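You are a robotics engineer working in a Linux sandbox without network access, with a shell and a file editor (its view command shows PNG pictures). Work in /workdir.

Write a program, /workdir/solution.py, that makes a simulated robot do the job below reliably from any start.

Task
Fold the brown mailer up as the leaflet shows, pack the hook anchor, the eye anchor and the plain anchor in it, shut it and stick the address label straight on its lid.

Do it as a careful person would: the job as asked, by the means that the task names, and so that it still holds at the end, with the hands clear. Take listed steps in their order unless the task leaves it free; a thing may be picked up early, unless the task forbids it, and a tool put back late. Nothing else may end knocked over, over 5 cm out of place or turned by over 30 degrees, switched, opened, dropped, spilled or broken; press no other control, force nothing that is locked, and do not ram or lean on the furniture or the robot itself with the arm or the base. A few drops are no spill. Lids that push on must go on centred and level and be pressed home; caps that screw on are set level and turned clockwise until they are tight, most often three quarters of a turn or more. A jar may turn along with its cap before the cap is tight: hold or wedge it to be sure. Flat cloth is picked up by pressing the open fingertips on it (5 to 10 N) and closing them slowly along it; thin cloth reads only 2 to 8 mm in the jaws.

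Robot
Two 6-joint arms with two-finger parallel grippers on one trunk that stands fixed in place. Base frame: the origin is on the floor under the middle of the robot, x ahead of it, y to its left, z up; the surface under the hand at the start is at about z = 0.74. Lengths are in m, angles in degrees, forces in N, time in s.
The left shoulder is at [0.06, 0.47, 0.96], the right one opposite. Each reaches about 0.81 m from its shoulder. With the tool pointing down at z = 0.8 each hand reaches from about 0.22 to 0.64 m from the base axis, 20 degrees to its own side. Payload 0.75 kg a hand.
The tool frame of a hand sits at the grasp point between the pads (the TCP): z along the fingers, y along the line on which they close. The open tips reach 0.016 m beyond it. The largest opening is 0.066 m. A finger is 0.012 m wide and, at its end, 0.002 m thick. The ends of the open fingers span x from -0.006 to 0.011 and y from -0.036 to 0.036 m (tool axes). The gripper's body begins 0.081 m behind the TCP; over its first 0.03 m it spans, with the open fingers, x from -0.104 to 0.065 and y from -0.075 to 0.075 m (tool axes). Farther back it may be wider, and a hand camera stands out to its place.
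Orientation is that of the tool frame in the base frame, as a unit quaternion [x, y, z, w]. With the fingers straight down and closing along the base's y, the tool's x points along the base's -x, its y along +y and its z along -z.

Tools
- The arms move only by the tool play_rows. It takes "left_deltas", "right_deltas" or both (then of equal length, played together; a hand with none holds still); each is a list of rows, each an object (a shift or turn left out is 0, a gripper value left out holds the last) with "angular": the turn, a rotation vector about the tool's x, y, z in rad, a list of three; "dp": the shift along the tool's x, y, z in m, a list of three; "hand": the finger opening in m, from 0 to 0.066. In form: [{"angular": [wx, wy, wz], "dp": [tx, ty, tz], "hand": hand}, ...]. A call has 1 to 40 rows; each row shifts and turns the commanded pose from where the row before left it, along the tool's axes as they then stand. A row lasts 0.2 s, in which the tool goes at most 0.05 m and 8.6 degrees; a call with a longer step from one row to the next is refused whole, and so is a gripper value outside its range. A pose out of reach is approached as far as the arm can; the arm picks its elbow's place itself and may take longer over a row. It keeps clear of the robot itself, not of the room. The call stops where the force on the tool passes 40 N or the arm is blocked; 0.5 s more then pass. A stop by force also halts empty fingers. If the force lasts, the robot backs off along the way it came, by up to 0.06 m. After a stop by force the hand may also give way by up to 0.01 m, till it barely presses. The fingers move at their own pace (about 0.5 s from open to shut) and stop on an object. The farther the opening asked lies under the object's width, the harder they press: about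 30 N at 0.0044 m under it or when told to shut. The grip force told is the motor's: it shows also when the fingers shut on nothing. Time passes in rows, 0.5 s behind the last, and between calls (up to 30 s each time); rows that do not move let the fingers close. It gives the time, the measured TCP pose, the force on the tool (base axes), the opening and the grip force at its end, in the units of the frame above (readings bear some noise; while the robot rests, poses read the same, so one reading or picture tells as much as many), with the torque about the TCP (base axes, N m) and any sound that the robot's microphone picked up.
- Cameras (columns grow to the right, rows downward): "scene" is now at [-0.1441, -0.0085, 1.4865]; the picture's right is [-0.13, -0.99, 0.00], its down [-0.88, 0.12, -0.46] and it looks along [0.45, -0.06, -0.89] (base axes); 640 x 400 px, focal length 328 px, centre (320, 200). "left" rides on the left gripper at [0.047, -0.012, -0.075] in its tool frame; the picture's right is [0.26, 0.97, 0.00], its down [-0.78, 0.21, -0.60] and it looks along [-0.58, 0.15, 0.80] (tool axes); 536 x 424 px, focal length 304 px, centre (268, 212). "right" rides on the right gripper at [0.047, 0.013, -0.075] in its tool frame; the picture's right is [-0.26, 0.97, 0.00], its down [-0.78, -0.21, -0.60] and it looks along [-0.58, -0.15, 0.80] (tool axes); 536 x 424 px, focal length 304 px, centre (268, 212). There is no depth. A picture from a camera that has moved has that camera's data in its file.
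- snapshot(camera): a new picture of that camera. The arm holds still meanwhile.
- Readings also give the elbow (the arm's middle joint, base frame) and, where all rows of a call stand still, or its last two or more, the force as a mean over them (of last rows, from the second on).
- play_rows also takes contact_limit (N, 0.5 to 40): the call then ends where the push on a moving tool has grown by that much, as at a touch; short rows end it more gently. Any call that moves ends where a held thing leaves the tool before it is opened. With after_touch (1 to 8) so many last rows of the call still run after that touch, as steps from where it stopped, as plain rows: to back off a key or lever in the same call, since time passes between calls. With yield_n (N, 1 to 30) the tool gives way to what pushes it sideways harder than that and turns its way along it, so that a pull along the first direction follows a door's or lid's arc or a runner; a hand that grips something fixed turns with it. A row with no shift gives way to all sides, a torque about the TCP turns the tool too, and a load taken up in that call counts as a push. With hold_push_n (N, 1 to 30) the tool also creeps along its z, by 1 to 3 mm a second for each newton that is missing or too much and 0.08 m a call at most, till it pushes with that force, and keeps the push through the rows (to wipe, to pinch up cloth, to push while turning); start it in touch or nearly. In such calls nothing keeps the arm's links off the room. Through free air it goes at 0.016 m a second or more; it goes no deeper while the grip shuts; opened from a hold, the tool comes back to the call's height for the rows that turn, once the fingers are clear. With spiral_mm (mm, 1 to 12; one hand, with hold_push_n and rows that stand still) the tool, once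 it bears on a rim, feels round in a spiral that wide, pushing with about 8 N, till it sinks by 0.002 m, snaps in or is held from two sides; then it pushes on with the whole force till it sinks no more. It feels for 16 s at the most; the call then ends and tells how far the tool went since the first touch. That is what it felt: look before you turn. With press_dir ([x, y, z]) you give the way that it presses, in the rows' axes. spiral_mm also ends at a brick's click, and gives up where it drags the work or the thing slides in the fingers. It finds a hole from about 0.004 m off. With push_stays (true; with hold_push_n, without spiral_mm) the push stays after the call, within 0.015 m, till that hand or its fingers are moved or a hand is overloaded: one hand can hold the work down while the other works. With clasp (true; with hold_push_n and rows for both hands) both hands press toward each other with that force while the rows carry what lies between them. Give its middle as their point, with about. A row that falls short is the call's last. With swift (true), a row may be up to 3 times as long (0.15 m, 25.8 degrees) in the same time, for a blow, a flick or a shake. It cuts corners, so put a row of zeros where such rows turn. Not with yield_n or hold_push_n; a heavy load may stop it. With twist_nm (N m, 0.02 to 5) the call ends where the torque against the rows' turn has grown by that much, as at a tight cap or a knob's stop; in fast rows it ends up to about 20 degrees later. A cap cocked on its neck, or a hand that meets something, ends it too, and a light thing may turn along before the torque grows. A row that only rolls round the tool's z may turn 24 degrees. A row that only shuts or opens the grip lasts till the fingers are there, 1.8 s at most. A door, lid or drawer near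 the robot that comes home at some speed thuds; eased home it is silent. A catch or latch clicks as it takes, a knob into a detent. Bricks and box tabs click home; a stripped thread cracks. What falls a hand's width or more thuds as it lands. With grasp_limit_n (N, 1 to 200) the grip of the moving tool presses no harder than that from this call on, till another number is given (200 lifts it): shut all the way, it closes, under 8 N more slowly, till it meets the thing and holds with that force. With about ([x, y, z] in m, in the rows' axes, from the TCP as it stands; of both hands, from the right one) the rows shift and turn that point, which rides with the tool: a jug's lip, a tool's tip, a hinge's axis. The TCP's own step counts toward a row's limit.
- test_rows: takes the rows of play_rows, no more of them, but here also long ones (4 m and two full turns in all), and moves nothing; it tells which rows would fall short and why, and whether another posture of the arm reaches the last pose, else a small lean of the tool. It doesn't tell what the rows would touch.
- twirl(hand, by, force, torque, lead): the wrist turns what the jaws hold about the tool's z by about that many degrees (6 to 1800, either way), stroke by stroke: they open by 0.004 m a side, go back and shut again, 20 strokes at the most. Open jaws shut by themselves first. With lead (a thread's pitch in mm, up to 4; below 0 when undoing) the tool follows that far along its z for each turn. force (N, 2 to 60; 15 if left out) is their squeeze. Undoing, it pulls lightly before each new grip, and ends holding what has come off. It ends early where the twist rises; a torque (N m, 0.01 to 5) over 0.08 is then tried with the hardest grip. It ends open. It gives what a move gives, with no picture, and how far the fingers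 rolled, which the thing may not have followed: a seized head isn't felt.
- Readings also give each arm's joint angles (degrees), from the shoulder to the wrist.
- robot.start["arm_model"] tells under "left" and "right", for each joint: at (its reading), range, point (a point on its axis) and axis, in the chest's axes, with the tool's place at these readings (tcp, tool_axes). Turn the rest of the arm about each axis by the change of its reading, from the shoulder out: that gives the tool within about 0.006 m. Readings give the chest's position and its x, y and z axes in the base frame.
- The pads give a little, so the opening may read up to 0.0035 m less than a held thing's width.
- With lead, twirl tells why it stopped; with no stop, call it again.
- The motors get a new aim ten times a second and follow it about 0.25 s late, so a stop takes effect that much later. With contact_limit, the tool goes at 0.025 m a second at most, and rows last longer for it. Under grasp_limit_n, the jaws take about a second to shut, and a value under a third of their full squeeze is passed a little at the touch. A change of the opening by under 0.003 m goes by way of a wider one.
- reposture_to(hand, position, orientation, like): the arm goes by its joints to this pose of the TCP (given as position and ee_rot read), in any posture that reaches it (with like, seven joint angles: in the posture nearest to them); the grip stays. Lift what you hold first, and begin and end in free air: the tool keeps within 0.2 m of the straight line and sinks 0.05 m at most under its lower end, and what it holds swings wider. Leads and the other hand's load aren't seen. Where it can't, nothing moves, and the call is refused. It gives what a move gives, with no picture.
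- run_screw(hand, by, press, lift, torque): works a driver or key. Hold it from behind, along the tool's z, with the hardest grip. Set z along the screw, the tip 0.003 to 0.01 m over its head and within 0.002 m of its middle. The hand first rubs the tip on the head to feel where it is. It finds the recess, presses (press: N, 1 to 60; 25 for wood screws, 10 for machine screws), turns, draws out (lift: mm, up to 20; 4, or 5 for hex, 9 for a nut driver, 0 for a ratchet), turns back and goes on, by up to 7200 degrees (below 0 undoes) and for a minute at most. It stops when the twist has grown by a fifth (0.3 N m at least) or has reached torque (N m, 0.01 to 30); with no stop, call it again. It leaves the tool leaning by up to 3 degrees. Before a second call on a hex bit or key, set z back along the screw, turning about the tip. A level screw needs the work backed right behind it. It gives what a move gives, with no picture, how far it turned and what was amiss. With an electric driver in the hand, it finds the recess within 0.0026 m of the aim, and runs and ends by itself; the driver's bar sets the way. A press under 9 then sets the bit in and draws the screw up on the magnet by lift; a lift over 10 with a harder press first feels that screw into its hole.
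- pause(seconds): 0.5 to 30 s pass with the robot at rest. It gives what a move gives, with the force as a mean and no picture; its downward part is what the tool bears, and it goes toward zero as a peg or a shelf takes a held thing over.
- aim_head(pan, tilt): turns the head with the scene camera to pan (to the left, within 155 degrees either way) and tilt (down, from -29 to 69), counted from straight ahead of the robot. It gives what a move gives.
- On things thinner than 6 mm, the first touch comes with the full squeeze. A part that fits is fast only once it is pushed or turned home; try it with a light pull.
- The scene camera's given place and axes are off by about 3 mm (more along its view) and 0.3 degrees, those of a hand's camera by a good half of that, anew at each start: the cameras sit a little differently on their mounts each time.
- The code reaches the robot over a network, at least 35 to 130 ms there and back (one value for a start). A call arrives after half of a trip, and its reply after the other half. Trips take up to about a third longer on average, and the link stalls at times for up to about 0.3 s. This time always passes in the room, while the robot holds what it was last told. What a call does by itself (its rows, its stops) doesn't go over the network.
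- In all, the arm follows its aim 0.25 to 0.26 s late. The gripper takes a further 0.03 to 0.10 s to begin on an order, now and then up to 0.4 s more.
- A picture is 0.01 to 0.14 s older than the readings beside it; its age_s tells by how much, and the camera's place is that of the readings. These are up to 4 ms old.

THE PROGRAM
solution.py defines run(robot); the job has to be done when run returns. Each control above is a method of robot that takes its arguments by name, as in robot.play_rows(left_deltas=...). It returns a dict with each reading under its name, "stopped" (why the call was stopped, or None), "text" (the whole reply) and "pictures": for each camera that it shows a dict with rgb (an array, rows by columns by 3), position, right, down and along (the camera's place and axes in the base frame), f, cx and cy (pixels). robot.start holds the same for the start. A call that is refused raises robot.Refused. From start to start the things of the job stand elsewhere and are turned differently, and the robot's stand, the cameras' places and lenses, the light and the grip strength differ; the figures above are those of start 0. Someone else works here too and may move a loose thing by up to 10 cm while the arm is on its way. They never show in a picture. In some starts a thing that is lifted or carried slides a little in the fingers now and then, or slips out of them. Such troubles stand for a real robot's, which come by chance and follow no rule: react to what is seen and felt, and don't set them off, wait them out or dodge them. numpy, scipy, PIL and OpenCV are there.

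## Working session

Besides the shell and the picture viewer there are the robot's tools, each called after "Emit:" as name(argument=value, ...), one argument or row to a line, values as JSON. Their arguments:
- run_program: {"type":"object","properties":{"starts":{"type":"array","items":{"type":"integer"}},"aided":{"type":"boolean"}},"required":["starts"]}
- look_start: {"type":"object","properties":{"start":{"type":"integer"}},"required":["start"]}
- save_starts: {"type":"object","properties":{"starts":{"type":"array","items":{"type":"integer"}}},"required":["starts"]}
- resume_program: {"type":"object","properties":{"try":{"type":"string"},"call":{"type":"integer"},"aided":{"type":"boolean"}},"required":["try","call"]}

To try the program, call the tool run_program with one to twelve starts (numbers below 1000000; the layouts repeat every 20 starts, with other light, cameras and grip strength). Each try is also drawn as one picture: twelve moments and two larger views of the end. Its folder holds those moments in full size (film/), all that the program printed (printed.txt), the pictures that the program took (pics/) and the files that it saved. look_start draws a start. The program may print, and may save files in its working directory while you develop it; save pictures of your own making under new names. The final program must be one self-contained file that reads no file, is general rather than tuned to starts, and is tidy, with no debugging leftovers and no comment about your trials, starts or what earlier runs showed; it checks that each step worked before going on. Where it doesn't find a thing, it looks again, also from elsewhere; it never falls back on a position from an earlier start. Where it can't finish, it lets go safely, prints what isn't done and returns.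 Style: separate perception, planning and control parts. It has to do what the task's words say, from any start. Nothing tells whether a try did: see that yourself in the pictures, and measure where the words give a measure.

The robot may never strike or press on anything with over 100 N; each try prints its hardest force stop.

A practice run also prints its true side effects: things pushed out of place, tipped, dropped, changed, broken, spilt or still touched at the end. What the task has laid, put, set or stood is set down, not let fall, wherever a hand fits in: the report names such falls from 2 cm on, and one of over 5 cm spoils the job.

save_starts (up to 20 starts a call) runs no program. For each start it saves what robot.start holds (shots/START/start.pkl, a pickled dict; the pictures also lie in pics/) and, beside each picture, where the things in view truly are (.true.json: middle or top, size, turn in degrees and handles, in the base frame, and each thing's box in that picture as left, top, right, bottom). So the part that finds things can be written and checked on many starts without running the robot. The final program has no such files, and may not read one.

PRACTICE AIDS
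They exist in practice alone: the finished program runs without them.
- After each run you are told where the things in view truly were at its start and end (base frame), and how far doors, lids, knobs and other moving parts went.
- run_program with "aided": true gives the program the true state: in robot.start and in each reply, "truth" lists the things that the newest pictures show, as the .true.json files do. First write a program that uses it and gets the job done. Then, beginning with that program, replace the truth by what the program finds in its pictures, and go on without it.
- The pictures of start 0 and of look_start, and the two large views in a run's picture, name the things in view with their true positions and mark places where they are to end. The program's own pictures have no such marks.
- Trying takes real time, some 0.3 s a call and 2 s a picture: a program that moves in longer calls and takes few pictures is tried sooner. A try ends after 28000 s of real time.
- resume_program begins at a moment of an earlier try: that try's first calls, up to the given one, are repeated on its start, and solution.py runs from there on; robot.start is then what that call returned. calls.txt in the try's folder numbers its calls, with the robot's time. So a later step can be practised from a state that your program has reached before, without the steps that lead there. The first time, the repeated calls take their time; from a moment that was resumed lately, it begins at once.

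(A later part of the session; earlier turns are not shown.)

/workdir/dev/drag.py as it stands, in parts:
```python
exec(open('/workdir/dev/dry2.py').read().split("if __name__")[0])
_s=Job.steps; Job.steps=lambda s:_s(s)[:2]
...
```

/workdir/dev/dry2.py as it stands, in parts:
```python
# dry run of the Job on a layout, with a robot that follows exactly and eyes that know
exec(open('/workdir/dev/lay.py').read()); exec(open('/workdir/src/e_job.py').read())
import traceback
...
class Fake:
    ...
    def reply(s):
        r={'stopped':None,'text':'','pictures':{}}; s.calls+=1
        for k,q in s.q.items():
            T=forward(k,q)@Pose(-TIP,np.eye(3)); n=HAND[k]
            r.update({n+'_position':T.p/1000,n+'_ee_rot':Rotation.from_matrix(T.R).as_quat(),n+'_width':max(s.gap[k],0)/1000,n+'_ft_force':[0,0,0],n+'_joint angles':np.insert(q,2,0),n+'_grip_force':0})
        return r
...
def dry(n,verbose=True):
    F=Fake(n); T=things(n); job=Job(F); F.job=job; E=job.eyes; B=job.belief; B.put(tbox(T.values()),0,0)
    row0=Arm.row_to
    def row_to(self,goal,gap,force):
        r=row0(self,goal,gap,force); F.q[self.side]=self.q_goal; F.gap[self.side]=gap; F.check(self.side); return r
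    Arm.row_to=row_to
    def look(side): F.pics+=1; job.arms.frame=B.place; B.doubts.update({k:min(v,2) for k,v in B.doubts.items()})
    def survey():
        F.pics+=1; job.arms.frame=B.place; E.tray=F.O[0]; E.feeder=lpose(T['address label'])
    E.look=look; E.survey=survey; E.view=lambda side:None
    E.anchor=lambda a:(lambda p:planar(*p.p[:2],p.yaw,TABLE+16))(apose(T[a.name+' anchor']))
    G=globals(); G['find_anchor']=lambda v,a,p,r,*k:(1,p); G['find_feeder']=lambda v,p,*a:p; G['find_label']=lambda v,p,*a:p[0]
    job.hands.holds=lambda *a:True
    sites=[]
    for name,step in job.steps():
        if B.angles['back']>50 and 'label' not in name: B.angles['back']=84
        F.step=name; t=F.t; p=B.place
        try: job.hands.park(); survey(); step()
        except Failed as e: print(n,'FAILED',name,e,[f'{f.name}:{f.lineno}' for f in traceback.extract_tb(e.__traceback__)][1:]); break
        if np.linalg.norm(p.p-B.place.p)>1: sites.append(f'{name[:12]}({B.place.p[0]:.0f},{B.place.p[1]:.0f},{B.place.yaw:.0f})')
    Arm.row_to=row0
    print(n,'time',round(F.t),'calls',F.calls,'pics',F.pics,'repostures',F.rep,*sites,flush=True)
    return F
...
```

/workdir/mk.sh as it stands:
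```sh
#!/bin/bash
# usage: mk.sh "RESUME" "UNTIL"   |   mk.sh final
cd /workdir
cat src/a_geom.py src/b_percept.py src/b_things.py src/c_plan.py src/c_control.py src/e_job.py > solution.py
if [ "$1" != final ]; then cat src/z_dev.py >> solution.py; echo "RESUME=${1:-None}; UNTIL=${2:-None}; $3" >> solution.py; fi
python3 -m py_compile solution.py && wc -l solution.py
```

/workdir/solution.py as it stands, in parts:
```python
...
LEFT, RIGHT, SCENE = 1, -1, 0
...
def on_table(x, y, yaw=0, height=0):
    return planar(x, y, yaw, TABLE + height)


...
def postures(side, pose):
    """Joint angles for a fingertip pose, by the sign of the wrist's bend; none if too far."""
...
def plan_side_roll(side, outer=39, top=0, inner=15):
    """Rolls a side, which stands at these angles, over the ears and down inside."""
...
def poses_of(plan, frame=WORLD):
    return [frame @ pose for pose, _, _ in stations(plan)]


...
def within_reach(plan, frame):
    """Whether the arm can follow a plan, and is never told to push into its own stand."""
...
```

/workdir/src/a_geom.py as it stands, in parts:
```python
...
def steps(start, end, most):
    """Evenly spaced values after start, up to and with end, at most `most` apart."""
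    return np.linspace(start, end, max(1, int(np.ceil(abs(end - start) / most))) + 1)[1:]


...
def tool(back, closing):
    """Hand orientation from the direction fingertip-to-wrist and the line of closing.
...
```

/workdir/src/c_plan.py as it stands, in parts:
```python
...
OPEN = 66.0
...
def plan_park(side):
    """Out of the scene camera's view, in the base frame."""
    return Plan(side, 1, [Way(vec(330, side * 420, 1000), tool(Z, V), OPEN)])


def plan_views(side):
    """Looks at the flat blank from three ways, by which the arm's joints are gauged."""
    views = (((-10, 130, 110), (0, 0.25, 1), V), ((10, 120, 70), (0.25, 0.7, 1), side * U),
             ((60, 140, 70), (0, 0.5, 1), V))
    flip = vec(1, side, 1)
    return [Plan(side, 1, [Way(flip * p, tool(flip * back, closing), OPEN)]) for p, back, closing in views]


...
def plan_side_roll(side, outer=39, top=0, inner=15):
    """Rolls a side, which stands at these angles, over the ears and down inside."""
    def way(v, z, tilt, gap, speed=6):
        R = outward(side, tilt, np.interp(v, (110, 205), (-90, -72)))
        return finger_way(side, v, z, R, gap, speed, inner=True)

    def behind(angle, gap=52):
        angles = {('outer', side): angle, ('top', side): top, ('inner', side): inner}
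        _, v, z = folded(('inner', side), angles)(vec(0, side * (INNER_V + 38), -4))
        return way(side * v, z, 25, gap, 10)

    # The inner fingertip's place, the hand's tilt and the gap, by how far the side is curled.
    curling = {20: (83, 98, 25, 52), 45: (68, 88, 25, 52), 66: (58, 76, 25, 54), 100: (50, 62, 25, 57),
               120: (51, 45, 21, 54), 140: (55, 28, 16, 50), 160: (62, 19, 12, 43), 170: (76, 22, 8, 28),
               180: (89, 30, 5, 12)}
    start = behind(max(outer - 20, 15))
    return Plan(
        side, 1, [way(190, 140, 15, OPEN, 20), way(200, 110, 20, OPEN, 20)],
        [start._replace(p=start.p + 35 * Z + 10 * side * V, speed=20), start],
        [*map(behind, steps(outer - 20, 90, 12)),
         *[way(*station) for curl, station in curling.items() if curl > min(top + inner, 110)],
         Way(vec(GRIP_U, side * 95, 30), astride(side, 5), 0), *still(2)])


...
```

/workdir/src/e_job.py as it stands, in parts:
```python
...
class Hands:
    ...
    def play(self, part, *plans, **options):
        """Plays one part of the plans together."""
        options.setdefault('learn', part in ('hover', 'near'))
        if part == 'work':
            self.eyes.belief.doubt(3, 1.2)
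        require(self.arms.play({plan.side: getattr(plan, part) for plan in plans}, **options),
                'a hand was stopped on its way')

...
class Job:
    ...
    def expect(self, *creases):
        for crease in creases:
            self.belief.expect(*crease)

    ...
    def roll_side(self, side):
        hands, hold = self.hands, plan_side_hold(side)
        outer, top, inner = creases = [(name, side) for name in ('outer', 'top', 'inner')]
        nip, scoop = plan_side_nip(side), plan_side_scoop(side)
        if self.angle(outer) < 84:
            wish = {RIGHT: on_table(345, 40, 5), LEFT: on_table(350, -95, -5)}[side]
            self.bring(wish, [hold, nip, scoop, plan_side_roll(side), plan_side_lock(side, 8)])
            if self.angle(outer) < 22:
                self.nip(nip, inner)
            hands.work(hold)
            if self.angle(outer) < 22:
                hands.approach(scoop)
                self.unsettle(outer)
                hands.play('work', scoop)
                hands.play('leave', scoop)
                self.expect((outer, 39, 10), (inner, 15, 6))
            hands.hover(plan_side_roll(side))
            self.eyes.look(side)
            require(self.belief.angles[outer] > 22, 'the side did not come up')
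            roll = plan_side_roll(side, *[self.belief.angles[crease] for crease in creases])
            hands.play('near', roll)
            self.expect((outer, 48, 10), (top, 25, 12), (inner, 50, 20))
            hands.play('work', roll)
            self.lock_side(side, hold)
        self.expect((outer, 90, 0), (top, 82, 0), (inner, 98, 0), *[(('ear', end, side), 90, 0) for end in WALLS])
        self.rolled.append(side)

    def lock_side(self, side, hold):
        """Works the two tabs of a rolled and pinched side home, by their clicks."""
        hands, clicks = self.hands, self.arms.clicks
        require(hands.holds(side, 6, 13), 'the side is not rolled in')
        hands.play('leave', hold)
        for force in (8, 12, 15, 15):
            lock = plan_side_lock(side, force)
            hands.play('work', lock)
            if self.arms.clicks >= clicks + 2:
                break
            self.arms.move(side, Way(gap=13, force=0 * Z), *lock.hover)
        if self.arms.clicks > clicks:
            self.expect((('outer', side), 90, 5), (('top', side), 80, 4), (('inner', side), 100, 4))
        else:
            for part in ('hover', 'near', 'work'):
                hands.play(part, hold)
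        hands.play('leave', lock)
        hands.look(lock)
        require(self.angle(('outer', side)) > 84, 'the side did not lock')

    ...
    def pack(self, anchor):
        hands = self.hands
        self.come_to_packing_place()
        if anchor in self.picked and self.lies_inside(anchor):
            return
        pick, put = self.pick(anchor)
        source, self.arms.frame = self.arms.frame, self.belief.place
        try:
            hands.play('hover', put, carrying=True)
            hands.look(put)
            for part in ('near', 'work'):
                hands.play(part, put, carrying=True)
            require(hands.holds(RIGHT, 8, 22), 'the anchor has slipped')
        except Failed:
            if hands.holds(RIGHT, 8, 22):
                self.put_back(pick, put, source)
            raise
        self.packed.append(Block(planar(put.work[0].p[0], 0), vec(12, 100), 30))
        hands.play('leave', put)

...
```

```bash
cd /workdir; python3 - <<'E'
def sub(p,a,b,n=1):
    s=open(p).read(); assert s.count(a)>=1,(p,a); open(p,'w').write(s.replace(a,b,n))
J='src/e_job.py'
sub(J,'''            hands.play('work', roll)
            self.lock_side''','''            self.arms.clicks = 0
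            hands.play('work', roll)
            self.lock_side''')
sub(J,"hands, clicks = self.hands, self.arms.clicks","hands = self.hands")
sub(J,"if self.arms.clicks >= clicks + 2:","if self.arms.clicks >= 2:")
sub(J,'''        if self.arms.clicks > clicks:
            self.expect((('outer', side), 90, 5), (('top', side), 80, 4), (('inner', side), 100, 4))
        else:
            for part in ('hover', 'near', 'work'):
                hands.play(part, hold)
        hands.play('leave', lock)
''','''        if self.arms.clicks:
            self.expect((('outer', side), 90, 5), (('top', side), 80, 4), (('inner', side), 100, 4))
            hands.play('leave', lock)
        else:
            for part in ('hover', 'near', 'work'):
                hands.play(part, hold)
            hands.play('leave', lock)
            hands.play('leave', hold)
''')
sub('src/c_plan.py',"tool(Z, V), OPEN)])","tool(Z, V), OPEN, force=0 * Z)])")
sub('dev/dry2.py',"'text':''","'text':'click click'")
E
sed -n 70,100p dev/dry2.py; head -5 dev/lay.py;  (OMP_NUM_THREADS=1 timeout 500 python3 dev/dry2.py 3 19 0 > /tmp/d1.txt 2>&1 &  OMP_NUM_THREADS=1 timeout 500 python3 dev/dry2.py 3 4 6 > /tmp/d2.txt 2>&1; wait); cut -c1-230 /tmp/d1.txt /tmp/d2.txt
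```

```text
    for name,step in job.steps():
        if B.angles['back']>50 and 'label' not in name: B.angles['back']=84
        F.step=name; t=F.t; p=B.place
        try: job.hands.park(); survey(); step()
        except Failed as e: print(n,'FAILED',name,e,[f'{f.name}:{f.lineno}' for f in traceback.extract_tb(e.__traceback__)][1:]); break
        if np.linalg.norm(p.p-B.place.p)>1: sites.append(f'{name[:12]}({B.place.p[0]:.0f},{B.place.p[1]:.0f},{B.place.yaw:.0f})')
    Arm.row_to=row0
    print(n,'time',round(F.t),'calls',F.calls,'pics',F.pics,'repostures',F.rep,*sites,flush=True)
    return F
if __name__=='__main__':
    lim=float(sys.argv[1])
    for n in map(int,sys.argv[2:]):
        F=dry(n)
        for (w,k),v in F.worst.items():
            if v[0]<lim: print('   ',k,round(v[0]),w,v[1],v[2] if k in('joint','q5','dev') else '')
exec(open('/workdir/dev/pv.py').read())
def things(n):
    d={}
    for f in glob.glob(f'/workdir/shots/{n}/pics/*.true.json'):
        t=json.load(open(f)); t=t if isinstance(t,list) else t.get('things',t)
19 FAILED roll the side on the right a pose is out of the right arm's reach ['roll_side:369', 'play:103', 'play:186', 'send:148', 'rows:139', 'row_to:60', 'row_to:62']
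19 time 311 calls 93 pics 33 repostures 7 raise the fr(328,27,5)
    dev 1 raise the back wall [ 54.   8. 106. -18.  71.  55.] [  23.    9.  113. -137.  -70.  155.]
    plate -1 fold the ears in on the right|fold_ears:339|near|right [ -93. -129.   16.] 
    plate 1 fold the ears in on the right|fold_ears:341|work|right [ -88. -133.   16.] 
    dev -5 roll the side on the right [ 10. -15. 114.   0.  81.  10.] [  28.   -3.  125. -140.  -51.   -1.]
0 time 877 calls 254 pics 82 repostures 20 raise the fr(340,15,5) fold the ear(393,52,5) fold the ear(355,-90,-5) seat the sid(390,-25,-0)
    dev 0 raise the back wall [ 52.   8. 106. -18.  70.  52.] [  20.   10.  112. -138.  -72.  153.]
    dev -28 roll the side on the right [ 10. -15. 114.   0.  81.  10.] [  27.    9.  110. -141.  -54.    0.]
    dev -24 roll the side on the left [ 10. -15. 114.   0.  81.  10.] [  35.    7.  113. -141.  -49.    7.]
    card base finger -1 pack the hook anchor|pack:433|leave|right [29. 17.  7.] 
    card base finger 1 pack the plain anchor|pack:433|leave|right [ 8. 32.  7.] 
4 FAILED roll the side on the right a pose is out of the right arm's reach ['roll_side:369', 'play:103', 'play:186', 'send:148', 'rows:139', 'row_to:60', 'row_to:62']
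4 time 310 calls 93 pics 33 repostures 7 raise the fr(328,15,10)
    dev -1 raise the back wall [ 53.   6. 109. -18.  69.  49.] [  21.   10.  112. -140.  -74.  151.]
    dev -10 roll the side on the right [ 10. -15. 114.   0.  81.  10.] [  25.   -2.  124. -140.  -55.   -8.]
6 FAILED roll the side on the right a pose is out of the right arm's reach ['roll_side:369', 'play:103', 'play:186', 'send:148', 'rows:139', 'row_to:60', 'row_to:62']
6 time 308 calls 93 pics 33 repostures 7 raise the fr(328,15,10)
    feeder -2 gauge the arms|gauge:238|hover|left [72. 90. 70.] 
    dev -1 raise the back wall [ 53.   6. 109. -18.  69.  49.] [  21.   10.  112. -140.  -74.  151.]
    dev -10 roll the side on the right [ 10. -15. 114.   0.  81.  10.] [  25.   -2.  124. -140.  -55.   -8.]
```

```bash
cd /workdir; sed -n 360,374p src/e_job.py; cat > /tmp/t5.py <<'E'
import sys; sys.path.insert(0,'/workdir')
from solution import *
place=on_table(328,27,5); plan=plan_side_roll(RIGHT)
for pose in poses_of(plan): print(pose.p,postures(RIGHT,place@pose)[1])
print(within_reach(plan,place))
E
./mk.sh None None; OMP_NUM_THREADS=1 python3 /tmp/t5.py
```

```text
                hands.approach(scoop)
                self.unsettle(outer)
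                hands.play('work', scoop)
                hands.play('leave', scoop)
                self.expect((outer, 39, 10), (inner, 15, 6))
            hands.hover(plan_side_roll(side))
            self.eyes.look(side)
            require(self.belief.angles[outer] > 22, 'the side did not come up')
            roll = plan_side_roll(side, *[self.belief.angles[crease] for crease in creases])
            hands.play('near', roll)
            self.expect((outer, 48, 10), (top, 25, 12), (inner, 50, 20))
            self.arms.clicks = 0
            hands.play('work', roll)
            self.lock_side(side, hold)
        self.expect((outer, 90, 0), (top, 82, 0), (inner, 98, 0), *[(('ear', end, side), 90, 0) for end in WALLS])
2437 solution.py
[ -16.6 -220.8  131.8] [  39.     8.2  115.9   16.6   48.7 -141. ]
[ -17.7 -229.6   99.2] [  35.3   10.4  121.8   27.    40.6 -152.2]
[ -15.1 -226.9   63.8] [  32.9   16.   124.7   41.5   34.3 -170. ]
[ -15.1 -216.9   28.8] [  34.4   22.3  124.1   48.3   29.5 -176.5]
[ -14.3 -207.3   47.5] [  35.7   19.9  122.7   43.8   31.7 -171.8]
[ -13.2 -194.1   63.9] [  37.5   18.3  120.6   40.    33.7 -168.3]
[ -11.8 -177.8   77.1] [  39.6   17.8  117.8   37.    35.4 -165.9]
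[ -10.2 -159.    86.7] [  41.8   18.2  114.6   34.5   36.7 -164.5]
[  -8.4 -138.6   92.3] [  44.    19.5  111.1   32.5   37.7 -164. ]
[  -8.  -117.3   93.5] [  46.4   21.3  107.6   30.9   38.1 -161. ]
[  -8.  -106.6   87. ] [  47.5   23.2  106.    30.8   37.4 -160. ]
[ -8.  -91.6  77. ] [  49.    25.9  103.7   30.7   36.5 -158.7]
[ -8.  -82.5  64.6] [  49.9   28.3  102.4   31.3   35.2 -158.7]
[ -8.  -75.8  50. ] [  50.6   30.7  101.5   32.3   33.6 -159.4]
[ -8.  -76.2  35.3] [  51.8   33.2   99.    25.4   34.9 -152.5]
[ -8.  -79.   21.1] [  53.1   35.8   96.    17.6   37.5 -144.9]
[ -8.  -83.   14.5] [  54.    37.3   93.7   12.1   40.5 -139.6]
[ -8.  -89.9  20.1] [  54.7   37.2   91.9    7.3   45.  -135.2]
[ -8.  -95.   29.5] [  55.2   36.6   90.4    4.2   49.2 -132.5]
[ -8. -95.  30.] [  55.2   36.5   90.4    4.2   49.3 -132.5]
False
```

```bash
cd /workdir; python3 - <<'E'
def sub(p,a,b,n=1):
    s=open(p).read(); assert s.count(a)>=1,(p,a); open(p,'w').write(s.replace(a,b,n))
P='src/c_plan.py'
sub(P,"np.interp(v, (110, 205), (-90, -72))","np.interp(v, (110, 190), (-90, -70))")
sub(P,"start = behind(max(outer - 20, 15))","start = behind(outer - 12)")
sub(P,"start.p + 35 * Z + 10 * side * V","start.p + 40 * Z + 28 * side * V")
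sub(P,"steps(outer - 20, 90, 12)","steps(outer - 12, 90, 12)")
sub('dev/dry2.py',"    sites=[]\n","""    sites=[]
    if 'cs0' not in G: G['cs0']=choose_site
    def cs(here,wish,angles,plans,*a):
        r=cs0(here,wish,angles,plans,*a)
        if r is None and not all(within_reach(p,here) for p in plans): print(n,'NO SITE',F.step,[i for i,p in enumerate(plans) if not within_reach(p,here)])
        return r
    G['choose_site']=cs
""")
E
(OMP_NUM_THREADS=1 timeout 560 python3 dev/dry2.py 3 19 0 1 > /tmp/d1.txt 2>&1 &  OMP_NUM_THREADS=1 timeout 560 python3 dev/dry2.py 3 4 6 17 > /tmp/d2.txt 2>&1; wait); cut -c1-230 /tmp/d1.txt /tmp/d2.txt | grep -v "card base"
```

```text
19 time 892 calls 259 pics 84 repostures 21 raise the fr(328,27,5) fold the ear(333,52,10) fold the ear(355,-102,-15) roll the sid(350,-95,0) seat the sid(390,-25,0)
    dev 1 raise the back wall [ 54.   8. 106. -18.  71.  55.] [  23.    9.  113. -137.  -70.  155.]
    dev -18 roll the side on the right [ 10. -15. 114.   0.  81.  10.] [  31.    2.  120. -140.  -53.   -2.]
    dev -18 roll the side on the left [ 10. -15. 114.   0.  81.  10.] [  37.    5.  115. -142.  -45.   13.]
0 time 873 calls 252 pics 82 repostures 20 raise the fr(340,15,5) fold the ear(369,64,10) fold the ear(355,-90,-5) seat the sid(390,-25,-0)
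    dev 0 raise the back wall [ 52.   8. 106. -18.  70.  52.] [  20.   10.  112. -138.  -72.  153.]
    dev -30 roll the side on the right [ 10. -15. 114.   0.  81.  10.] [  29.    8.  111. -141.  -55.   -2.]
    dev -24 roll the side on the left [ 10. -15. 114.   0.  81.  10.] [  35.    7.  113. -141.  -49.    7.]
1 time 896 calls 260 pics 84 repostures 22 raise the fr(340,3,10) fold the ear(333,52,10) fold the ear(355,-102,-15) roll the sid(338,-95,0) seat the sid(390,-25,0)
    dev -3 raise the back wall [ 51.   5. 110. -19.  68.  47.] [  19.   11.  110. -141.  -76.  150.]
    dev -18 roll the side on the right [ 10. -15. 114.   0.  81.  10.] [  31.    2.  120. -140.  -53.   -2.]
    dev -15 roll the side on the left [ 10. -15. 114.   0.  81.  10.] [  38.    4.  117. -142.  -44.   14.]
4 time 896 calls 265 pics 84 repostures 25 raise the fr(328,15,10) fold the ear(333,52,10) fold the ear(367,-90,-10) roll the sid(350,-83,5) seat the sid(390,-25,0)
    dev -1 raise the back wall [ 53.   6. 109. -18.  69.  49.] [  21.   10.  112. -140.  -74.  151.]
    dev -18 roll the side on the right [ 10. -15. 114.   0.  81.  10.] [  31.    2.  120. -140.  -53.   -2.]
    dev -10 roll the side on the left [ 10. -15. 114.   0.  81.  10.] [  36.    3.  118. -142.  -42.   17.]
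6 time 889 calls 257 pics 84 repostures 20 raise the fr(328,15,10) fold the ear(345,52,10) fold the ear(355,-102,-10) roll the sid(338,-107,-5) seat the sid(390,-25,-0)
    feeder -2 gauge the arms|gauge:238|hover|left [72. 90. 70.] 
    dev -1 raise the back wall [ 53.   6. 109. -18.  69.  49.] [  21.   10.  112. -140.  -74.  151.]
    dev -21 roll the side on the right [ 10. -15. 114.   0.  81.  10.] [  30.    4.  117. -141.  -54.   -3.]
    dev -23 roll the side on the left [ 10. -15. 114.   0.  81.  10.] [  39.    6.  114. -142.  -47.   10.]
17 time 925 calls 273 pics 87 repostures 27 raise the fr(316,15,15) fold the ear(333,52,10) fold the ear(367,-90,-10) roll the sid(350,-83,5) seat the sid(390,-25,0)
    dev 1 raise the back wall [ 55.   4. 111. -18.  69.  51.] [  22.    8.  114. -139.  -73.  151.]
    dev -18 roll the side on the right [ 10. -15. 114.   0.  81.  10.] [  31.    2.  120. -140.  -53.   -2.]
    dev -10 roll the side on the left [ 10. -15. 114.   0.  81.  10.] [  36.    3.  118. -142.  -42.   17.]
```

```bash
cd /workdir; sed -i 's/((60, 140, 70), (0, 0.5, 1), V))/((45, 130, 85), (0, 0.5, 1), V))/' src/c_plan.py; ./mk.sh None None "Job.TRIES=3"
```

```text
2437 solution.py
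```

Emit:
run_program(
  starts=[19,3,7,0,5,16,4,12],
  aided=true,
)

```text
start 19: the program ran to its end; ended at 703 s after 242 calls; force stops 1, the hardest at 40 N; side effects: none; picture: runs/062_start19/film.png
truly, at the start (base frame, m): brown mailer middle [0.255, -0.074, 0.741], turned -95.0 degrees; hook anchor middle [0.346, -0.319, 0.755], turned -90.0 degrees; brown mailer inside top [0.259, -0.074, 0.743], turned -95.0 degrees; eye anchor middle [0.411, -0.319, 0.755], turned -90.0 degrees; plain anchor middle [0.477, -0.3, 0.756], turned -90.0 degrees; address label middle [0.43, 0.26, 0.815], turned -91.0 degrees; brown mailer left back ear middle [0.349, 0.038, 0.741], turned to 0.0 degrees (shut 90.0, open 0.0); brown mailer left outer wall middle [0.266, 0.053, 0.741], turned to -0.0 degrees (shut 90.0, open 0.0); brown mailer left wall top middle [0.269, 0.086, 0.741], turned to 0.0 degrees (shut 90.0, open 0.0); brown mailer left lid wing middle [0.434, 0.019, 0.741], turned to 0.0 degrees (shut 90.0, open 0.0); brown mailer left inner wall middle [0.272, 0.117, 0.741], turned to 0.0 degrees (shut 90.0, open 0.0); brown mailer back wall middle [0.34, -0.081, 0.741], turned to -0.0 degrees (shut 90.0, open 0.0); brown mailer lid middle [0.424, -0.089, 0.741], turned to -0.0 degrees (shut 90.0, open 0.0); brown mailer tuck flap middle [0.503, -0.096, 0.741], turned to -0.0 degrees (shut 90.0, open 0.0); label feeder middle [0.473, 0.26, 0.777], turned -91.0 degrees; orange sample tray middle [0.41, -0.315, 0.748], turned -90.0 degrees
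truly, at the end (base frame, m): brown mailer middle [0.334, 0.043, 0.741], turned -80.0 degrees; hook anchor middle [0.351, -0.315, 0.755], turned -92.0 degrees; brown mailer inside top [0.338, 0.043, 0.743], turned -80.0 degrees; eye anchor middle [0.416, -0.317, 0.755], turned -92.0 degrees; plain anchor middle [0.483, -0.301, 0.756], turned -92.0 degrees; address label middle [0.43, 0.26, 0.815], turned -91.0 degrees; orange sample tray middle [0.416, -0.314, 0.748], turned -92.0 degrees; brown mailer left lid wing middle [0.38, 0.161, 0.855], turned to 0.2 degrees (shut 90.0, open 0.0); teal t-shirt middle [0.527, 0.519, 0.777]; label feeder middle [0.473, 0.26, 0.777], turned -91.0 degrees; blue shorts middle [0.532, -0.509, 0.772]; brown mailer left inner wall middle [0.3, 0.231, 0.742], turned to 0.1 degrees (shut 90.0, open 0.0); brown mailer left wall top middle [0.306, 0.2, 0.742], turned to 0.2 degrees (shut 90.0, open 0.0); brown mailer left back ear middle [0.374, 0.171, 0.769], turned to -6.6 degrees (shut 90.0, open 0.0); brown mailer left outer wall middle [0.312, 0.168, 0.742], turned to 0.0 degrees (shut 90.0, open 0.0); brown mailer left front ear middle [0.251, 0.149, 0.769], turned to -10.1 degrees (shut 90.0, open 0.0)
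truly, parts that move: brown mailer left back ear turns from 90 (shut) to 0 (open) degrees: 0 at the start, -17.9 to 0.4 on the way, -6.6 at the end; brown mailer left outer wall turns from 90 (shut) to 0 (open) degrees: -0 at the start, -0.4 to 2.7 on the way, 0 at the end; brown mailer left wall top turns from 90 (shut) to 0 (open) degrees: 0 at the start, -0.2 to 0.3 on the way, 0.2 at the end; brown mailer left lid wing turns from 90 (shut) to 0 (open) degrees: 0 at the start, 0 to 0.3 on the way, 0.2 at the end; brown mailer left inner wall turns from 90 (shut) to 0 (open) degrees: 0 at the start, 0 to 0.3 on the way, 0.1 at the end; brown mailer back wall turns from 90 (shut) to 0 (open) degrees: -0 at the start, -0.1 to 85.5 on the way, 85 at the end; brown mailer lid turns from 90 (shut) to 0 (open) degrees: -0 at the start, -0 to 0.3 on the way, 0.1 at the end; brown mailer tuck flap turns from 90 (shut) to 0 (open) degrees: -0 at the start, -1 to -0 on the way, -0.8 at the end
 on the tool passed its limit at 40 N (the readings are from after the stop); the command []
232   work roll_side:2072 r(-7,-61,74) e(0.0,0.0,0.0) F(5,5,0) w57.7
Trying to roll the side on the right: a hand was stopped on its way.



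                                                                                                                                                                                                                                                                                                                                                                                                                                                                                                                                                                                                                                                                                                                                                                                                                                                                                                                                                                                                                                                                                                                                                                                                                                                                                                                                                                                                                                                                                                                                                                                                                                                                                                                                                                                                                                                                                                                                                                                                                                                                                                                                                                                                                                                                                        
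END 242 step 4/17 t=703 ['roll the side on the right x3 FAILED']

start 3: the program ran to its end; ended at 789 s after 255 calls; force stops 0; side effects: none; picture: runs/062_start3/film.png
truly, at the start (base frame, m): brown mailer middle [0.285, -0.124, 0.741], turned -71.0 degrees; hook anchor middle [0.452, -0.336, 0.755], turned -99.0 degrees; brown mailer inside top [0.289, -0.122, 0.743], turned -71.0 degrees; eye anchor middle [0.517, -0.345, 0.755], turned -99.0 degrees; plain anchor middle [0.585, -0.337, 0.756], turned -99.0 degrees; address label middle [0.383, 0.292, 0.815], turned -90.0 degrees; brown mailer left back ear middle [0.325, 0.017, 0.741], turned to 0.0 degrees (shut 90.0, open 0.0); brown mailer left lid wing middle [0.41, 0.035, 0.741], turned to 0.0 degrees (shut 90.0, open 0.0); brown mailer back wall middle [0.366, -0.095, 0.741], turned to -0.0 degrees (shut 90.0, open 0.0); brown mailer left outer wall middle [0.243, -0.003, 0.741], turned to -0.0 degrees (shut 90.0, open 0.0); brown mailer lid middle [0.445, -0.068, 0.741], turned to -0.0 degrees (shut 90.0, open 0.0); brown mailer left wall top middle [0.232, 0.027, 0.741], turned to 0.0 degrees (shut 90.0, open 0.0); brown mailer left inner wall middle [0.222, 0.057, 0.741], turned to 0.0 degrees (shut 90.0, open 0.0); orange sample tray middle [0.517, -0.342, 0.748], turned -99.0 degrees; brown mailer tuck flap middle [0.521, -0.042, 0.741], turned to -0.0 degrees (shut 90.0, open 0.0); brown mailer right inner wall middle [0.348, -0.305, 0.741], turned to 0.0 degrees (shut 90.0, open 0.0)
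truly, at the end (base frame, m): brown mailer middle [0.376, 0.002, 0.741], turned -96.0 degrees; hook anchor middle [0.452, -0.336, 0.755], turned -99.0 degrees; brown mailer inside top [0.38, 0.002, 0.743], turned -96.0 degrees; eye anchor middle [0.517, -0.345, 0.755], turned -99.0 degrees; plain anchor middle [0.585, -0.337, 0.756], turned -99.0 degrees; address label middle [0.383, 0.292, 0.815], turned -90.0 degrees; label feeder middle [0.426, 0.292, 0.777], turned -90.0 degrees; teal t-shirt middle [0.527, 0.469, 0.777]; orange sample tray middle [0.517, -0.342, 0.748], turned -99.0 degrees; blue shorts middle [0.532, -0.559, 0.772]; brown mailer left inner wall middle [0.396, 0.193, 0.743], turned to 0.2 degrees (shut 90.0, open 0.0); brown mailer right lid wing middle [0.437, -0.113, 0.854], turned to 0.3 degrees (shut 90.0, open 0.0); brown mailer right inner wall middle [0.362, -0.138, 0.786], turned to 77.8 degrees (shut 90.0, open 0.0); brown mailer left lid wing middle [0.459, 0.103, 0.854], turned to 0.5 degrees (shut 90.0, open 0.0); brown mailer left wall top middle [0.392, 0.161, 0.742], turned to 0.3 degrees (shut 90.0, open 0.0); brown mailer left front ear middle [0.322, 0.127, 0.768], turned to -15.2 degrees (shut 90.0, open 0.0)
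truly, parts that move: brown mailer left back ear turns from 90 (shut) to 0 (open) degrees: 0 at the start, -23.8 to 0.8 on the way, -9 at the end; brown mailer left lid wing turns from 90 (shut) to 0 (open) degrees: 0 at the start, 0 to 0.6 on the way, 0.5 at the end; brown mailer back wall turns from 90 (shut) to 0 (open) degrees: -0 at the start, -0.1 to 82.8 on the way, 82.1 at the end; brown mailer left outer wall turns from 90 (shut) to 0 (open) degrees: -0 at the start, -2.8 to 3.2 on the way, 0.6 at the end; brown mailer lid turns from 90 (shut) to 0 (open) degrees: -0 at the start, -0.1 to 0.2 on the way, -0.1 at the end; brown mailer left wall top turns from 90 (shut) to 0 (open) degrees: 0 at the start, -0.1 to 0.7 on the way, 0.3 at the end; brown mailer left inner wall turns from 90 (shut) to 0 (open) degrees: 0 at the start, 0 to 1.4 on the way, 0.2 at the end; brown mailer tuck flap turns from 90 (shut) to 0 (open) degrees: -0 at the start, -0 to -0 on the way, 0 at the end
 Ri70/78
246 right NO 0.35/44 err(-2.1,0.1,-0.6,0.7) at(376,2,-6) Ro44/16 Ri70/78
246 right NO 0.51/49 err(-2.1,0.1,-0.6,0.7) at(376,2,-6) Ro44/16 Ri70/78
Trying to roll the side on the right: the mailer does not look as expected.



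                                                                                                                                                                                                                                                                                                                                                                                                                                                                                                                                                                                                                                                                                                                                                                                                                                                                                                                                                                                                                                                                                                                                                                                                                                                                                                                                                                                                                                                                                                                                                                                                                                                                                                                                                                                                                                                                                                                                                                                                                                                                                                                                                                                                                                                                                        
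END 255 step 4/17 t=789 ['roll the side on the right x3 FAILED']

start 7: the program ran to its end; ended at 550 s after 187 calls; force stops 0; side effects: none; picture: runs/062_start7/film.png
truly, at the start (base frame, m): brown mailer middle [0.323, -0.001, 0.741], turned -104.0 degrees; hook anchor middle [0.396, -0.319, 0.755], turned -90.0 degrees; brown mailer inside top [0.327, -0.002, 0.743], turned -104.0 degrees; eye anchor middle [0.461, -0.319, 0.755], turned -90.0 degrees; plain anchor middle [0.527, -0.3, 0.756], turned -90.0 degrees; address label middle [0.49, 0.299, 0.815], turned -118.0 degrees; brown mailer left outer wall middle [0.353, 0.123, 0.741], turned to -0.0 degrees (shut 90.0, open 0.0); brown mailer left wall top middle [0.361, 0.155, 0.741], turned to 0.0 degrees (shut 90.0, open 0.0); brown mailer left back ear middle [0.433, 0.096, 0.741], turned to 0.0 degrees (shut 90.0, open 0.0); brown mailer left front ear middle [0.269, 0.136, 0.741], turned to -0.0 degrees (shut 90.0, open 0.0); brown mailer left inner wall middle [0.368, 0.185, 0.741], turned to 0.0 degrees (shut 90.0, open 0.0); brown mailer back wall middle [0.406, -0.021, 0.741], turned to -0.0 degrees (shut 90.0, open 0.0); brown mailer front wall middle [0.24, 0.019, 0.741], turned to 0.0 degrees (shut 90.0, open 0.0); brown mailer left lid wing middle [0.514, 0.064, 0.741], turned to 0.0 degrees (shut 90.0, open 0.0); brown mailer lid middle [0.487, -0.041, 0.741], turned to -0.0 degrees (shut 90.0, open 0.0); brown mailer right outer wall middle [0.292, -0.125, 0.741], turned to -0.0 degrees (shut 90.0, open 0.0)
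truly, at the end (base frame, m): brown mailer middle [0.266, 0.038, 0.798], turned -70.0 degrees; hook anchor middle [0.396, -0.319, 0.755], turned -90.0 degrees; brown mailer inside top [0.268, 0.039, 0.794], turned -70.0 degrees; eye anchor middle [0.461, -0.319, 0.755], turned -90.0 degrees; plain anchor middle [0.527, -0.3, 0.756], turned -90.0 degrees; address label middle [0.49, 0.299, 0.815], turned -118.0 degrees; orange sample tray middle [0.46, -0.315, 0.748], turned -90.0 degrees; brown mailer left front ear middle [0.236, 0.153, 0.87], turned to -14.9 degrees (shut 90.0, open 0.0); brown mailer left inner wall middle [0.203, 0.219, 0.801], turned to 1.0 degrees (shut 90.0, open 0.0); label feeder middle [0.528, 0.279, 0.777], turned -118.0 degrees; teal t-shirt middle [0.577, 0.519, 0.777]; blue shorts middle [0.582, -0.509, 0.772]; brown mailer left lid wing middle [0.347, 0.184, 0.744], turned to 0.9 degrees (shut 90.0, open 0.0); brown mailer left outer wall middle [0.222, 0.158, 0.799], turned to 1.1 degrees (shut 90.0, open 0.0); brown mailer right wall top middle [0.357, -0.073, 0.807], turned to 25.1 degrees (shut 90.0, open 0.0); brown mailer front wall middle [0.28, 0.042, 0.863], turned to 82.5 degrees (shut 90.0, open 0.0)
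truly, parts that move: brown mailer left outer wall turns from 90 (shut) to 0 (open) degrees: -0 at the start, -1.2 to 1.9 on the way, 1.1 at the end; brown mailer left wall top turns from 90 (shut) to 0 (open) degrees: 0 at the start, -0.1 to 1.3 on the way, 1.3 at the end; brown mailer left back ear turns from 90 (shut) to 0 (open) degrees: 0 at the start, -20 to 1.3 on the way, -3 at the end; brown mailer left front ear turns from 90 (shut) to 0 (open) degrees: -0 at the start, -34.2 to 0.5 on the way, -14.9 at the end; brown mailer left inner wall turns from 90 (shut) to 0 (open) degrees: 0 at the start, 0 to 1 on the way, 1 at the end; brown mailer back wall turns from 90 (shut) to 0 (open) degrees: -0 at the start, -0.1 to 81.1 on the way, 77.4 at the end; brown mailer front wall turns from 90 (shut) to 0 (open) degrees: 0 at the start, 0 to 148.3 on the way, 82.5 at the end; brown mailer left lid wing turns from 90 (shut) to 0 (open) degrees: 0 at the start, 0 to 1 on the way, 0.9 at the end
 at(266,38,20) TILT77 Ro48? Rt25/25? Ri50? 3s
186 search NO 0.40/109 err(106.5,-7.2,0.3,-10.1) at(266,38,20) TILT77 Ro48? Rt25/25? Ri50? 4s
Trying to roll the side on the right: the mailer, the tray or the label is not to be seen.



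                                                                                                                                                                                                                                                                                                                                                                                                                                                                                                                                                                                                                                                                                                                                                                                                                                                                                                                                                                                                                                                                                                                                                                                                                                                                                                                                                                                                                                                                                                                                                                                                                                                                                                                                                                                                                                                                                                                                                                                                                                                                                                                                                                                                                                                                                        
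END 187 step 4/17 t=550 ['roll the side on the right x1 FAILED']

start 0: the program ran to its end; ended at 571 s after 196 calls; force stops 0; side effects: none; picture: runs/062_start0/film.png
truly, at the start (base frame, m): brown mailer middle [0.329, 0.023, 0.741], turned -116.0 degrees; hook anchor middle [0.398, -0.319, 0.755], turned -89.0 degrees; brown mailer inside top [0.332, 0.021, 0.743], turned -116.0 degrees; eye anchor middle [0.463, -0.319, 0.755], turned -90.0 degrees; plain anchor middle [0.529, -0.3, 0.756], turned -90.0 degrees; address label middle [0.513, 0.257, 0.815], turned -82.0 degrees; brown mailer front wall middle [0.252, 0.06, 0.741], turned to 0.0 degrees (shut 90.0, open 0.0); brown mailer left front ear middle [0.306, 0.167, 0.741], turned to -0.0 degrees (shut 90.0, open 0.0); brown mailer left outer wall middle [0.385, 0.137, 0.741], turned to -0.0 degrees (shut 90.0, open 0.0); brown mailer back wall middle [0.406, -0.015, 0.741], turned to -0.0 degrees (shut 90.0, open 0.0); brown mailer right outer wall middle [0.273, -0.092, 0.741], turned to -0.0 degrees (shut 90.0, open 0.0); brown mailer left wall top middle [0.399, 0.166, 0.741], turned to 0.0 degrees (shut 90.0, open 0.0); brown mailer right wall top middle [0.258, -0.121, 0.741], turned to 0.0 degrees (shut 90.0, open 0.0); orange sample tray middle [0.462, -0.315, 0.748], turned -90.0 degrees; brown mailer left back ear middle [0.457, 0.093, 0.741], turned to 0.0 degrees (shut 90.0, open 0.0); brown mailer right back ear middle [0.352, -0.122, 0.741], turned to 0.0 degrees (shut 90.0, open 0.0)
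truly, at the end (base frame, m): brown mailer middle [0.394, -0.307, 0.822], turned 107.0 degrees; plain anchor middle [0.529, -0.3, 0.756], turned -90.0 degrees; address label middle [0.513, 0.257, 0.815], turned -82.0 degrees; brown mailer left front ear middle [0.406, -0.426, 0.893], turned to -12.1 degrees (shut 90.0, open 0.0); brown mailer front wall middle [0.369, -0.313, 0.885], turned to 80.8 degrees (shut 90.0, open 0.0); brown mailer left outer wall middle [0.431, -0.429, 0.826], turned to 0.3 degrees (shut 90.0, open 0.0); brown mailer left wall top middle [0.44, -0.46, 0.827], turned to 0.9 degrees (shut 90.0, open 0.0); brown mailer left inner wall middle [0.448, -0.491, 0.828], turned to 0.7 degrees (shut 90.0, open 0.0); brown mailer right front ear middle [0.337, -0.223, 0.857], turned to 86.9 degrees (shut 90.0, open 0.0); brown mailer left lid wing middle [0.315, -0.446, 0.756], turned to 0.4 degrees (shut 90.0, open 0.0); brown mailer left back ear middle [0.401, -0.432, 0.763], turned to -7.5 degrees (shut 90.0, open 0.0); brown mailer back wall middle [0.364, -0.318, 0.762], turned to 79.9 degrees (shut 90.0, open 0.0); brown mailer right inner wall middle [0.299, -0.221, 0.822], turned to 70.1 degrees (shut 90.0, open 0.0); brown mailer lid middle [0.285, -0.343, 0.752], turned to 1.0 degrees (shut 90.0, open 0.0); brown mailer right outer wall middle [0.338, -0.202, 0.82], turned to 51.4 degrees (shut 90.0, open 0.0); brown mailer right wall top middle [0.308, -0.192, 0.821], turned to 29.4 degrees (shut 90.0, open 0.0)
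truly, parts that move: brown mailer front wall turns from 90 (shut) to 0 (open) degrees: 0 at the start, 0 to 147.4 on the way, 80.8 at the end; brown mailer left front ear turns from 90 (shut) to 0 (open) degrees: -0 at the start, -29.7 to -0 on the way, -12.1 at the end; brown mailer left outer wall turns from 90 (shut) to 0 (open) degrees: -0 at the start, -2.3 to 3.1 on the way, 0.3 at the end; brown mailer back wall turns from 90 (shut) to 0 (open) degrees: -0 at the start, -0.1 to 81.1 on the way, 79.9 at the end; brown mailer right outer wall turns from 90 (shut) to 0 (open) degrees: -0 at the start, -0.2 to 90.4 on the way, 51.4 at the end; brown mailer left wall top turns from 90 (shut) to 0 (open) degrees: 0 at the start, -0.1 to 0.9 on the way, 0.9 at the end; brown mailer right wall top turns from 90 (shut) to 0 (open) degrees: 0 at the start, 0 to 58.3 on the way, 29.4 at the end; brown mailer left back ear turns from 90 (shut) to 0 (open) degrees: 0 at the start, -22.8 to 0.6 on the way, -7.5 at the end
87 Ro48/51? Rt25/29? Ri50/70? 4s
195 search NO 0.26/123 err(-59.9,-358.8,-0.3,172.5) at(394,-307,-163) TILT87 Ro48/51? Rt25/29? Ri50/70? 4s
Trying to roll the side on the right: the mailer, the tray or the label is not to be seen.



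                                                                                                                                                                                                                                                                                                                                                                                                                                                                                                                                                                                                                                                                                                                                                                                                                                                                                                                                                                                                                                                                                                                                                                                                                                                                                                                                                                                                                                                                                                                                                                                                                                                                                                                                                                                                                                                                                                                                                                                                                                                                                                                                                                                                                                                                                        
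END 196 step 4/17 t=571 ['roll the side on the right x1 FAILED']

start 5: the program ran to its end; ended at 690 s after 213 calls; force stops 0; side effects: none; picture: runs/062_start5/film.png
truly, at the start (base frame, m): brown mailer middle [0.3, -0.077, 0.741], turned -81.0 degrees; hook anchor middle [0.305, -0.387, 0.755], turned -176.0 degrees; brown mailer inside top [0.304, -0.076, 0.743], turned -81.0 degrees; eye anchor middle [0.309, -0.452, 0.755], turned -176.0 degrees; plain anchor middle [0.333, -0.517, 0.756], turned -176.0 degrees; address label middle [0.382, 0.304, 0.815], turned -102.0 degrees; brown mailer left outer wall middle [0.279, 0.049, 0.741], turned to -0.0 degrees (shut 90.0, open 0.0); brown mailer left wall top middle [0.274, 0.081, 0.741], turned to 0.0 degrees (shut 90.0, open 0.0); brown mailer left front ear middle [0.198, 0.028, 0.741], turned to -0.0 degrees (shut 90.0, open 0.0); brown mailer front wall middle [0.216, -0.09, 0.741], turned to 0.0 degrees (shut 90.0, open 0.0); brown mailer left back ear middle [0.364, 0.055, 0.741], turned to 0.0 degrees (shut 90.0, open 0.0); brown mailer back wall middle [0.384, -0.063, 0.741], turned to -0.0 degrees (shut 90.0, open 0.0); orange sample tray middle [0.313, -0.451, 0.748], turned -176.0 degrees; brown mailer left inner wall middle [0.269, 0.113, 0.741], turned to 0.0 degrees (shut 90.0, open 0.0); brown mailer right inner wall middle [0.33, -0.266, 0.741], turned to 0.0 degrees (shut 90.0, open 0.0); brown mailer left lid wing middle [0.451, 0.057, 0.741], turned to 0.0 degrees (shut 90.0, open 0.0)
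truly, at the end (base frame, m): brown mailer middle [0.325, -0.057, 0.797], turned -114.0 degrees; hook anchor middle [0.305, -0.387, 0.755], turned -176.0 degrees; brown mailer inside top [0.328, -0.058, 0.793], turned -114.0 degrees; eye anchor middle [0.309, -0.452, 0.755], turned -176.0 degrees; plain anchor middle [0.333, -0.517, 0.756], turned -176.0 degrees; address label middle [0.382, 0.304, 0.815], turned -102.0 degrees; orange sample tray middle [0.313, -0.451, 0.748], turned -176.0 degrees; label feeder middle [0.424, 0.295, 0.777], turned -102.0 degrees; brown mailer right wall top middle [0.314, -0.2, 0.807], turned to 31.1 degrees (shut 90.0, open 0.0); teal t-shirt middle [0.527, 0.469, 0.777]; brown mailer right inner wall middle [0.339, -0.184, 0.811], turned to 69.1 degrees (shut 90.0, open 0.0); brown mailer right front ear middle [0.306, -0.155, 0.839], turned to 86.1 degrees (shut 90.0, open 0.0); brown mailer right outer wall middle [0.298, -0.173, 0.802], turned to 51.6 degrees (shut 90.0, open 0.0); blue shorts middle [0.532, -0.559, 0.772]; brown mailer right lid wing middle [0.397, -0.207, 0.742], turned to 0.2 degrees (shut 90.0, open 0.0); brown mailer right back ear middle [0.322, -0.163, 0.766], turned to 83.6 degrees (shut 90.0, open 0.0)
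truly, parts that move: brown mailer left outer wall turns from 90 (shut) to 0 (open) degrees: -0 at the start, -0.4 to 3.3 on the way, 1 at the end; brown mailer left wall top turns from 90 (shut) to 0 (open) degrees: 0 at the start, -0.2 to 0.4 on the way, 0.3 at the end; brown mailer left front ear turns from 90 (shut) to 0 (open) degrees: -0 at the start, -27.1 to -0 on the way, -10.6 at the end; brown mailer front wall turns from 90 (shut) to 0 (open) degrees: 0 at the start, 0 to 146.1 on the way, 81.4 at the end; brown mailer left back ear turns from 90 (shut) to 0 (open) degrees: 0 at the start, -17.1 to 0.5 on the way, -4.5 at the end; brown mailer back wall turns from 90 (shut) to 0 (open) degrees: -0 at the start, -0.1 to 81.4 on the way, 81.3 at the end; brown mailer left inner wall turns from 90 (shut) to 0 (open) degrees: 0 at the start, 0 to 0.3 on the way, 0.1 at the end; brown mailer right inner wall turns from 90 (shut) to 0 (open) degrees: 0 at the start, 0 to 121.9 on the way, 69.1 at the end
 Ro48/52? Rt25/31? Ri50/69? 4s
212 search NO 0.42/108 err(21.6,65.4,1.9,18.6) at(325,-57,-24) TILT77 rbe89/84 Ro48/52? Rt25/31? Ri50/69? 3s
Trying to roll the side on the right: the mailer, the tray or the label is not to be seen.



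                                                                                                                                                                                                                                                                                                                                                                                                                                                                                                                                                                                                                                                                                                                                                                                                                                                                                                                                                                                                                                                                                                                                                                                                                                                                                                                                                                                                                                                                                                                                                                                                                                                                                                                                                                                                                                                                                                                                                                                                                                                                                                                                                                                                                                                                                        
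END 213 step 4/17 t=690 ['roll the side on the right x1 FAILED']

start 16: the program ran to its end; ended at 653 s after 220 calls; force stops 1, the hardest at 40 N; side effects: none; picture: runs/062_start16/film.png
truly, at the start (base frame, m): brown mailer middle [0.335, 0.02, 0.741], turned -83.0 degrees; hook anchor middle [0.628, -0.264, 0.755], turned 100.0 degrees; brown mailer inside top [0.339, 0.021, 0.743], turned -83.0 degrees; eye anchor middle [0.564, -0.275, 0.755], turned 100.0 degrees; plain anchor middle [0.502, -0.305, 0.756], turned 100.0 degrees; address label middle [0.395, 0.322, 0.815], turned -98.0 degrees; brown mailer left outer wall middle [0.319, 0.147, 0.741], turned to -0.0 degrees (shut 90.0, open 0.0); brown mailer back wall middle [0.42, 0.031, 0.741], turned to -0.0 degrees (shut 90.0, open 0.0); brown mailer left back ear middle [0.403, 0.15, 0.741], turned to 0.0 degrees (shut 90.0, open 0.0); brown mailer left wall top middle [0.315, 0.179, 0.741], turned to 0.0 degrees (shut 90.0, open 0.0); brown mailer front wall middle [0.251, 0.009, 0.741], turned to 0.0 degrees (shut 90.0, open 0.0); brown mailer left front ear middle [0.236, 0.128, 0.741], turned to -0.0 degrees (shut 90.0, open 0.0); brown mailer left inner wall middle [0.311, 0.21, 0.741], turned to 0.0 degrees (shut 90.0, open 0.0); brown mailer lid middle [0.503, 0.042, 0.741], turned to -0.0 degrees (shut 90.0, open 0.0); brown mailer left lid wing middle [0.49, 0.149, 0.741], turned to 0.0 degrees (shut 90.0, open 0.0); brown mailer right outer wall middle [0.352, -0.106, 0.741], turned to -0.0 degrees (shut 90.0, open 0.0)
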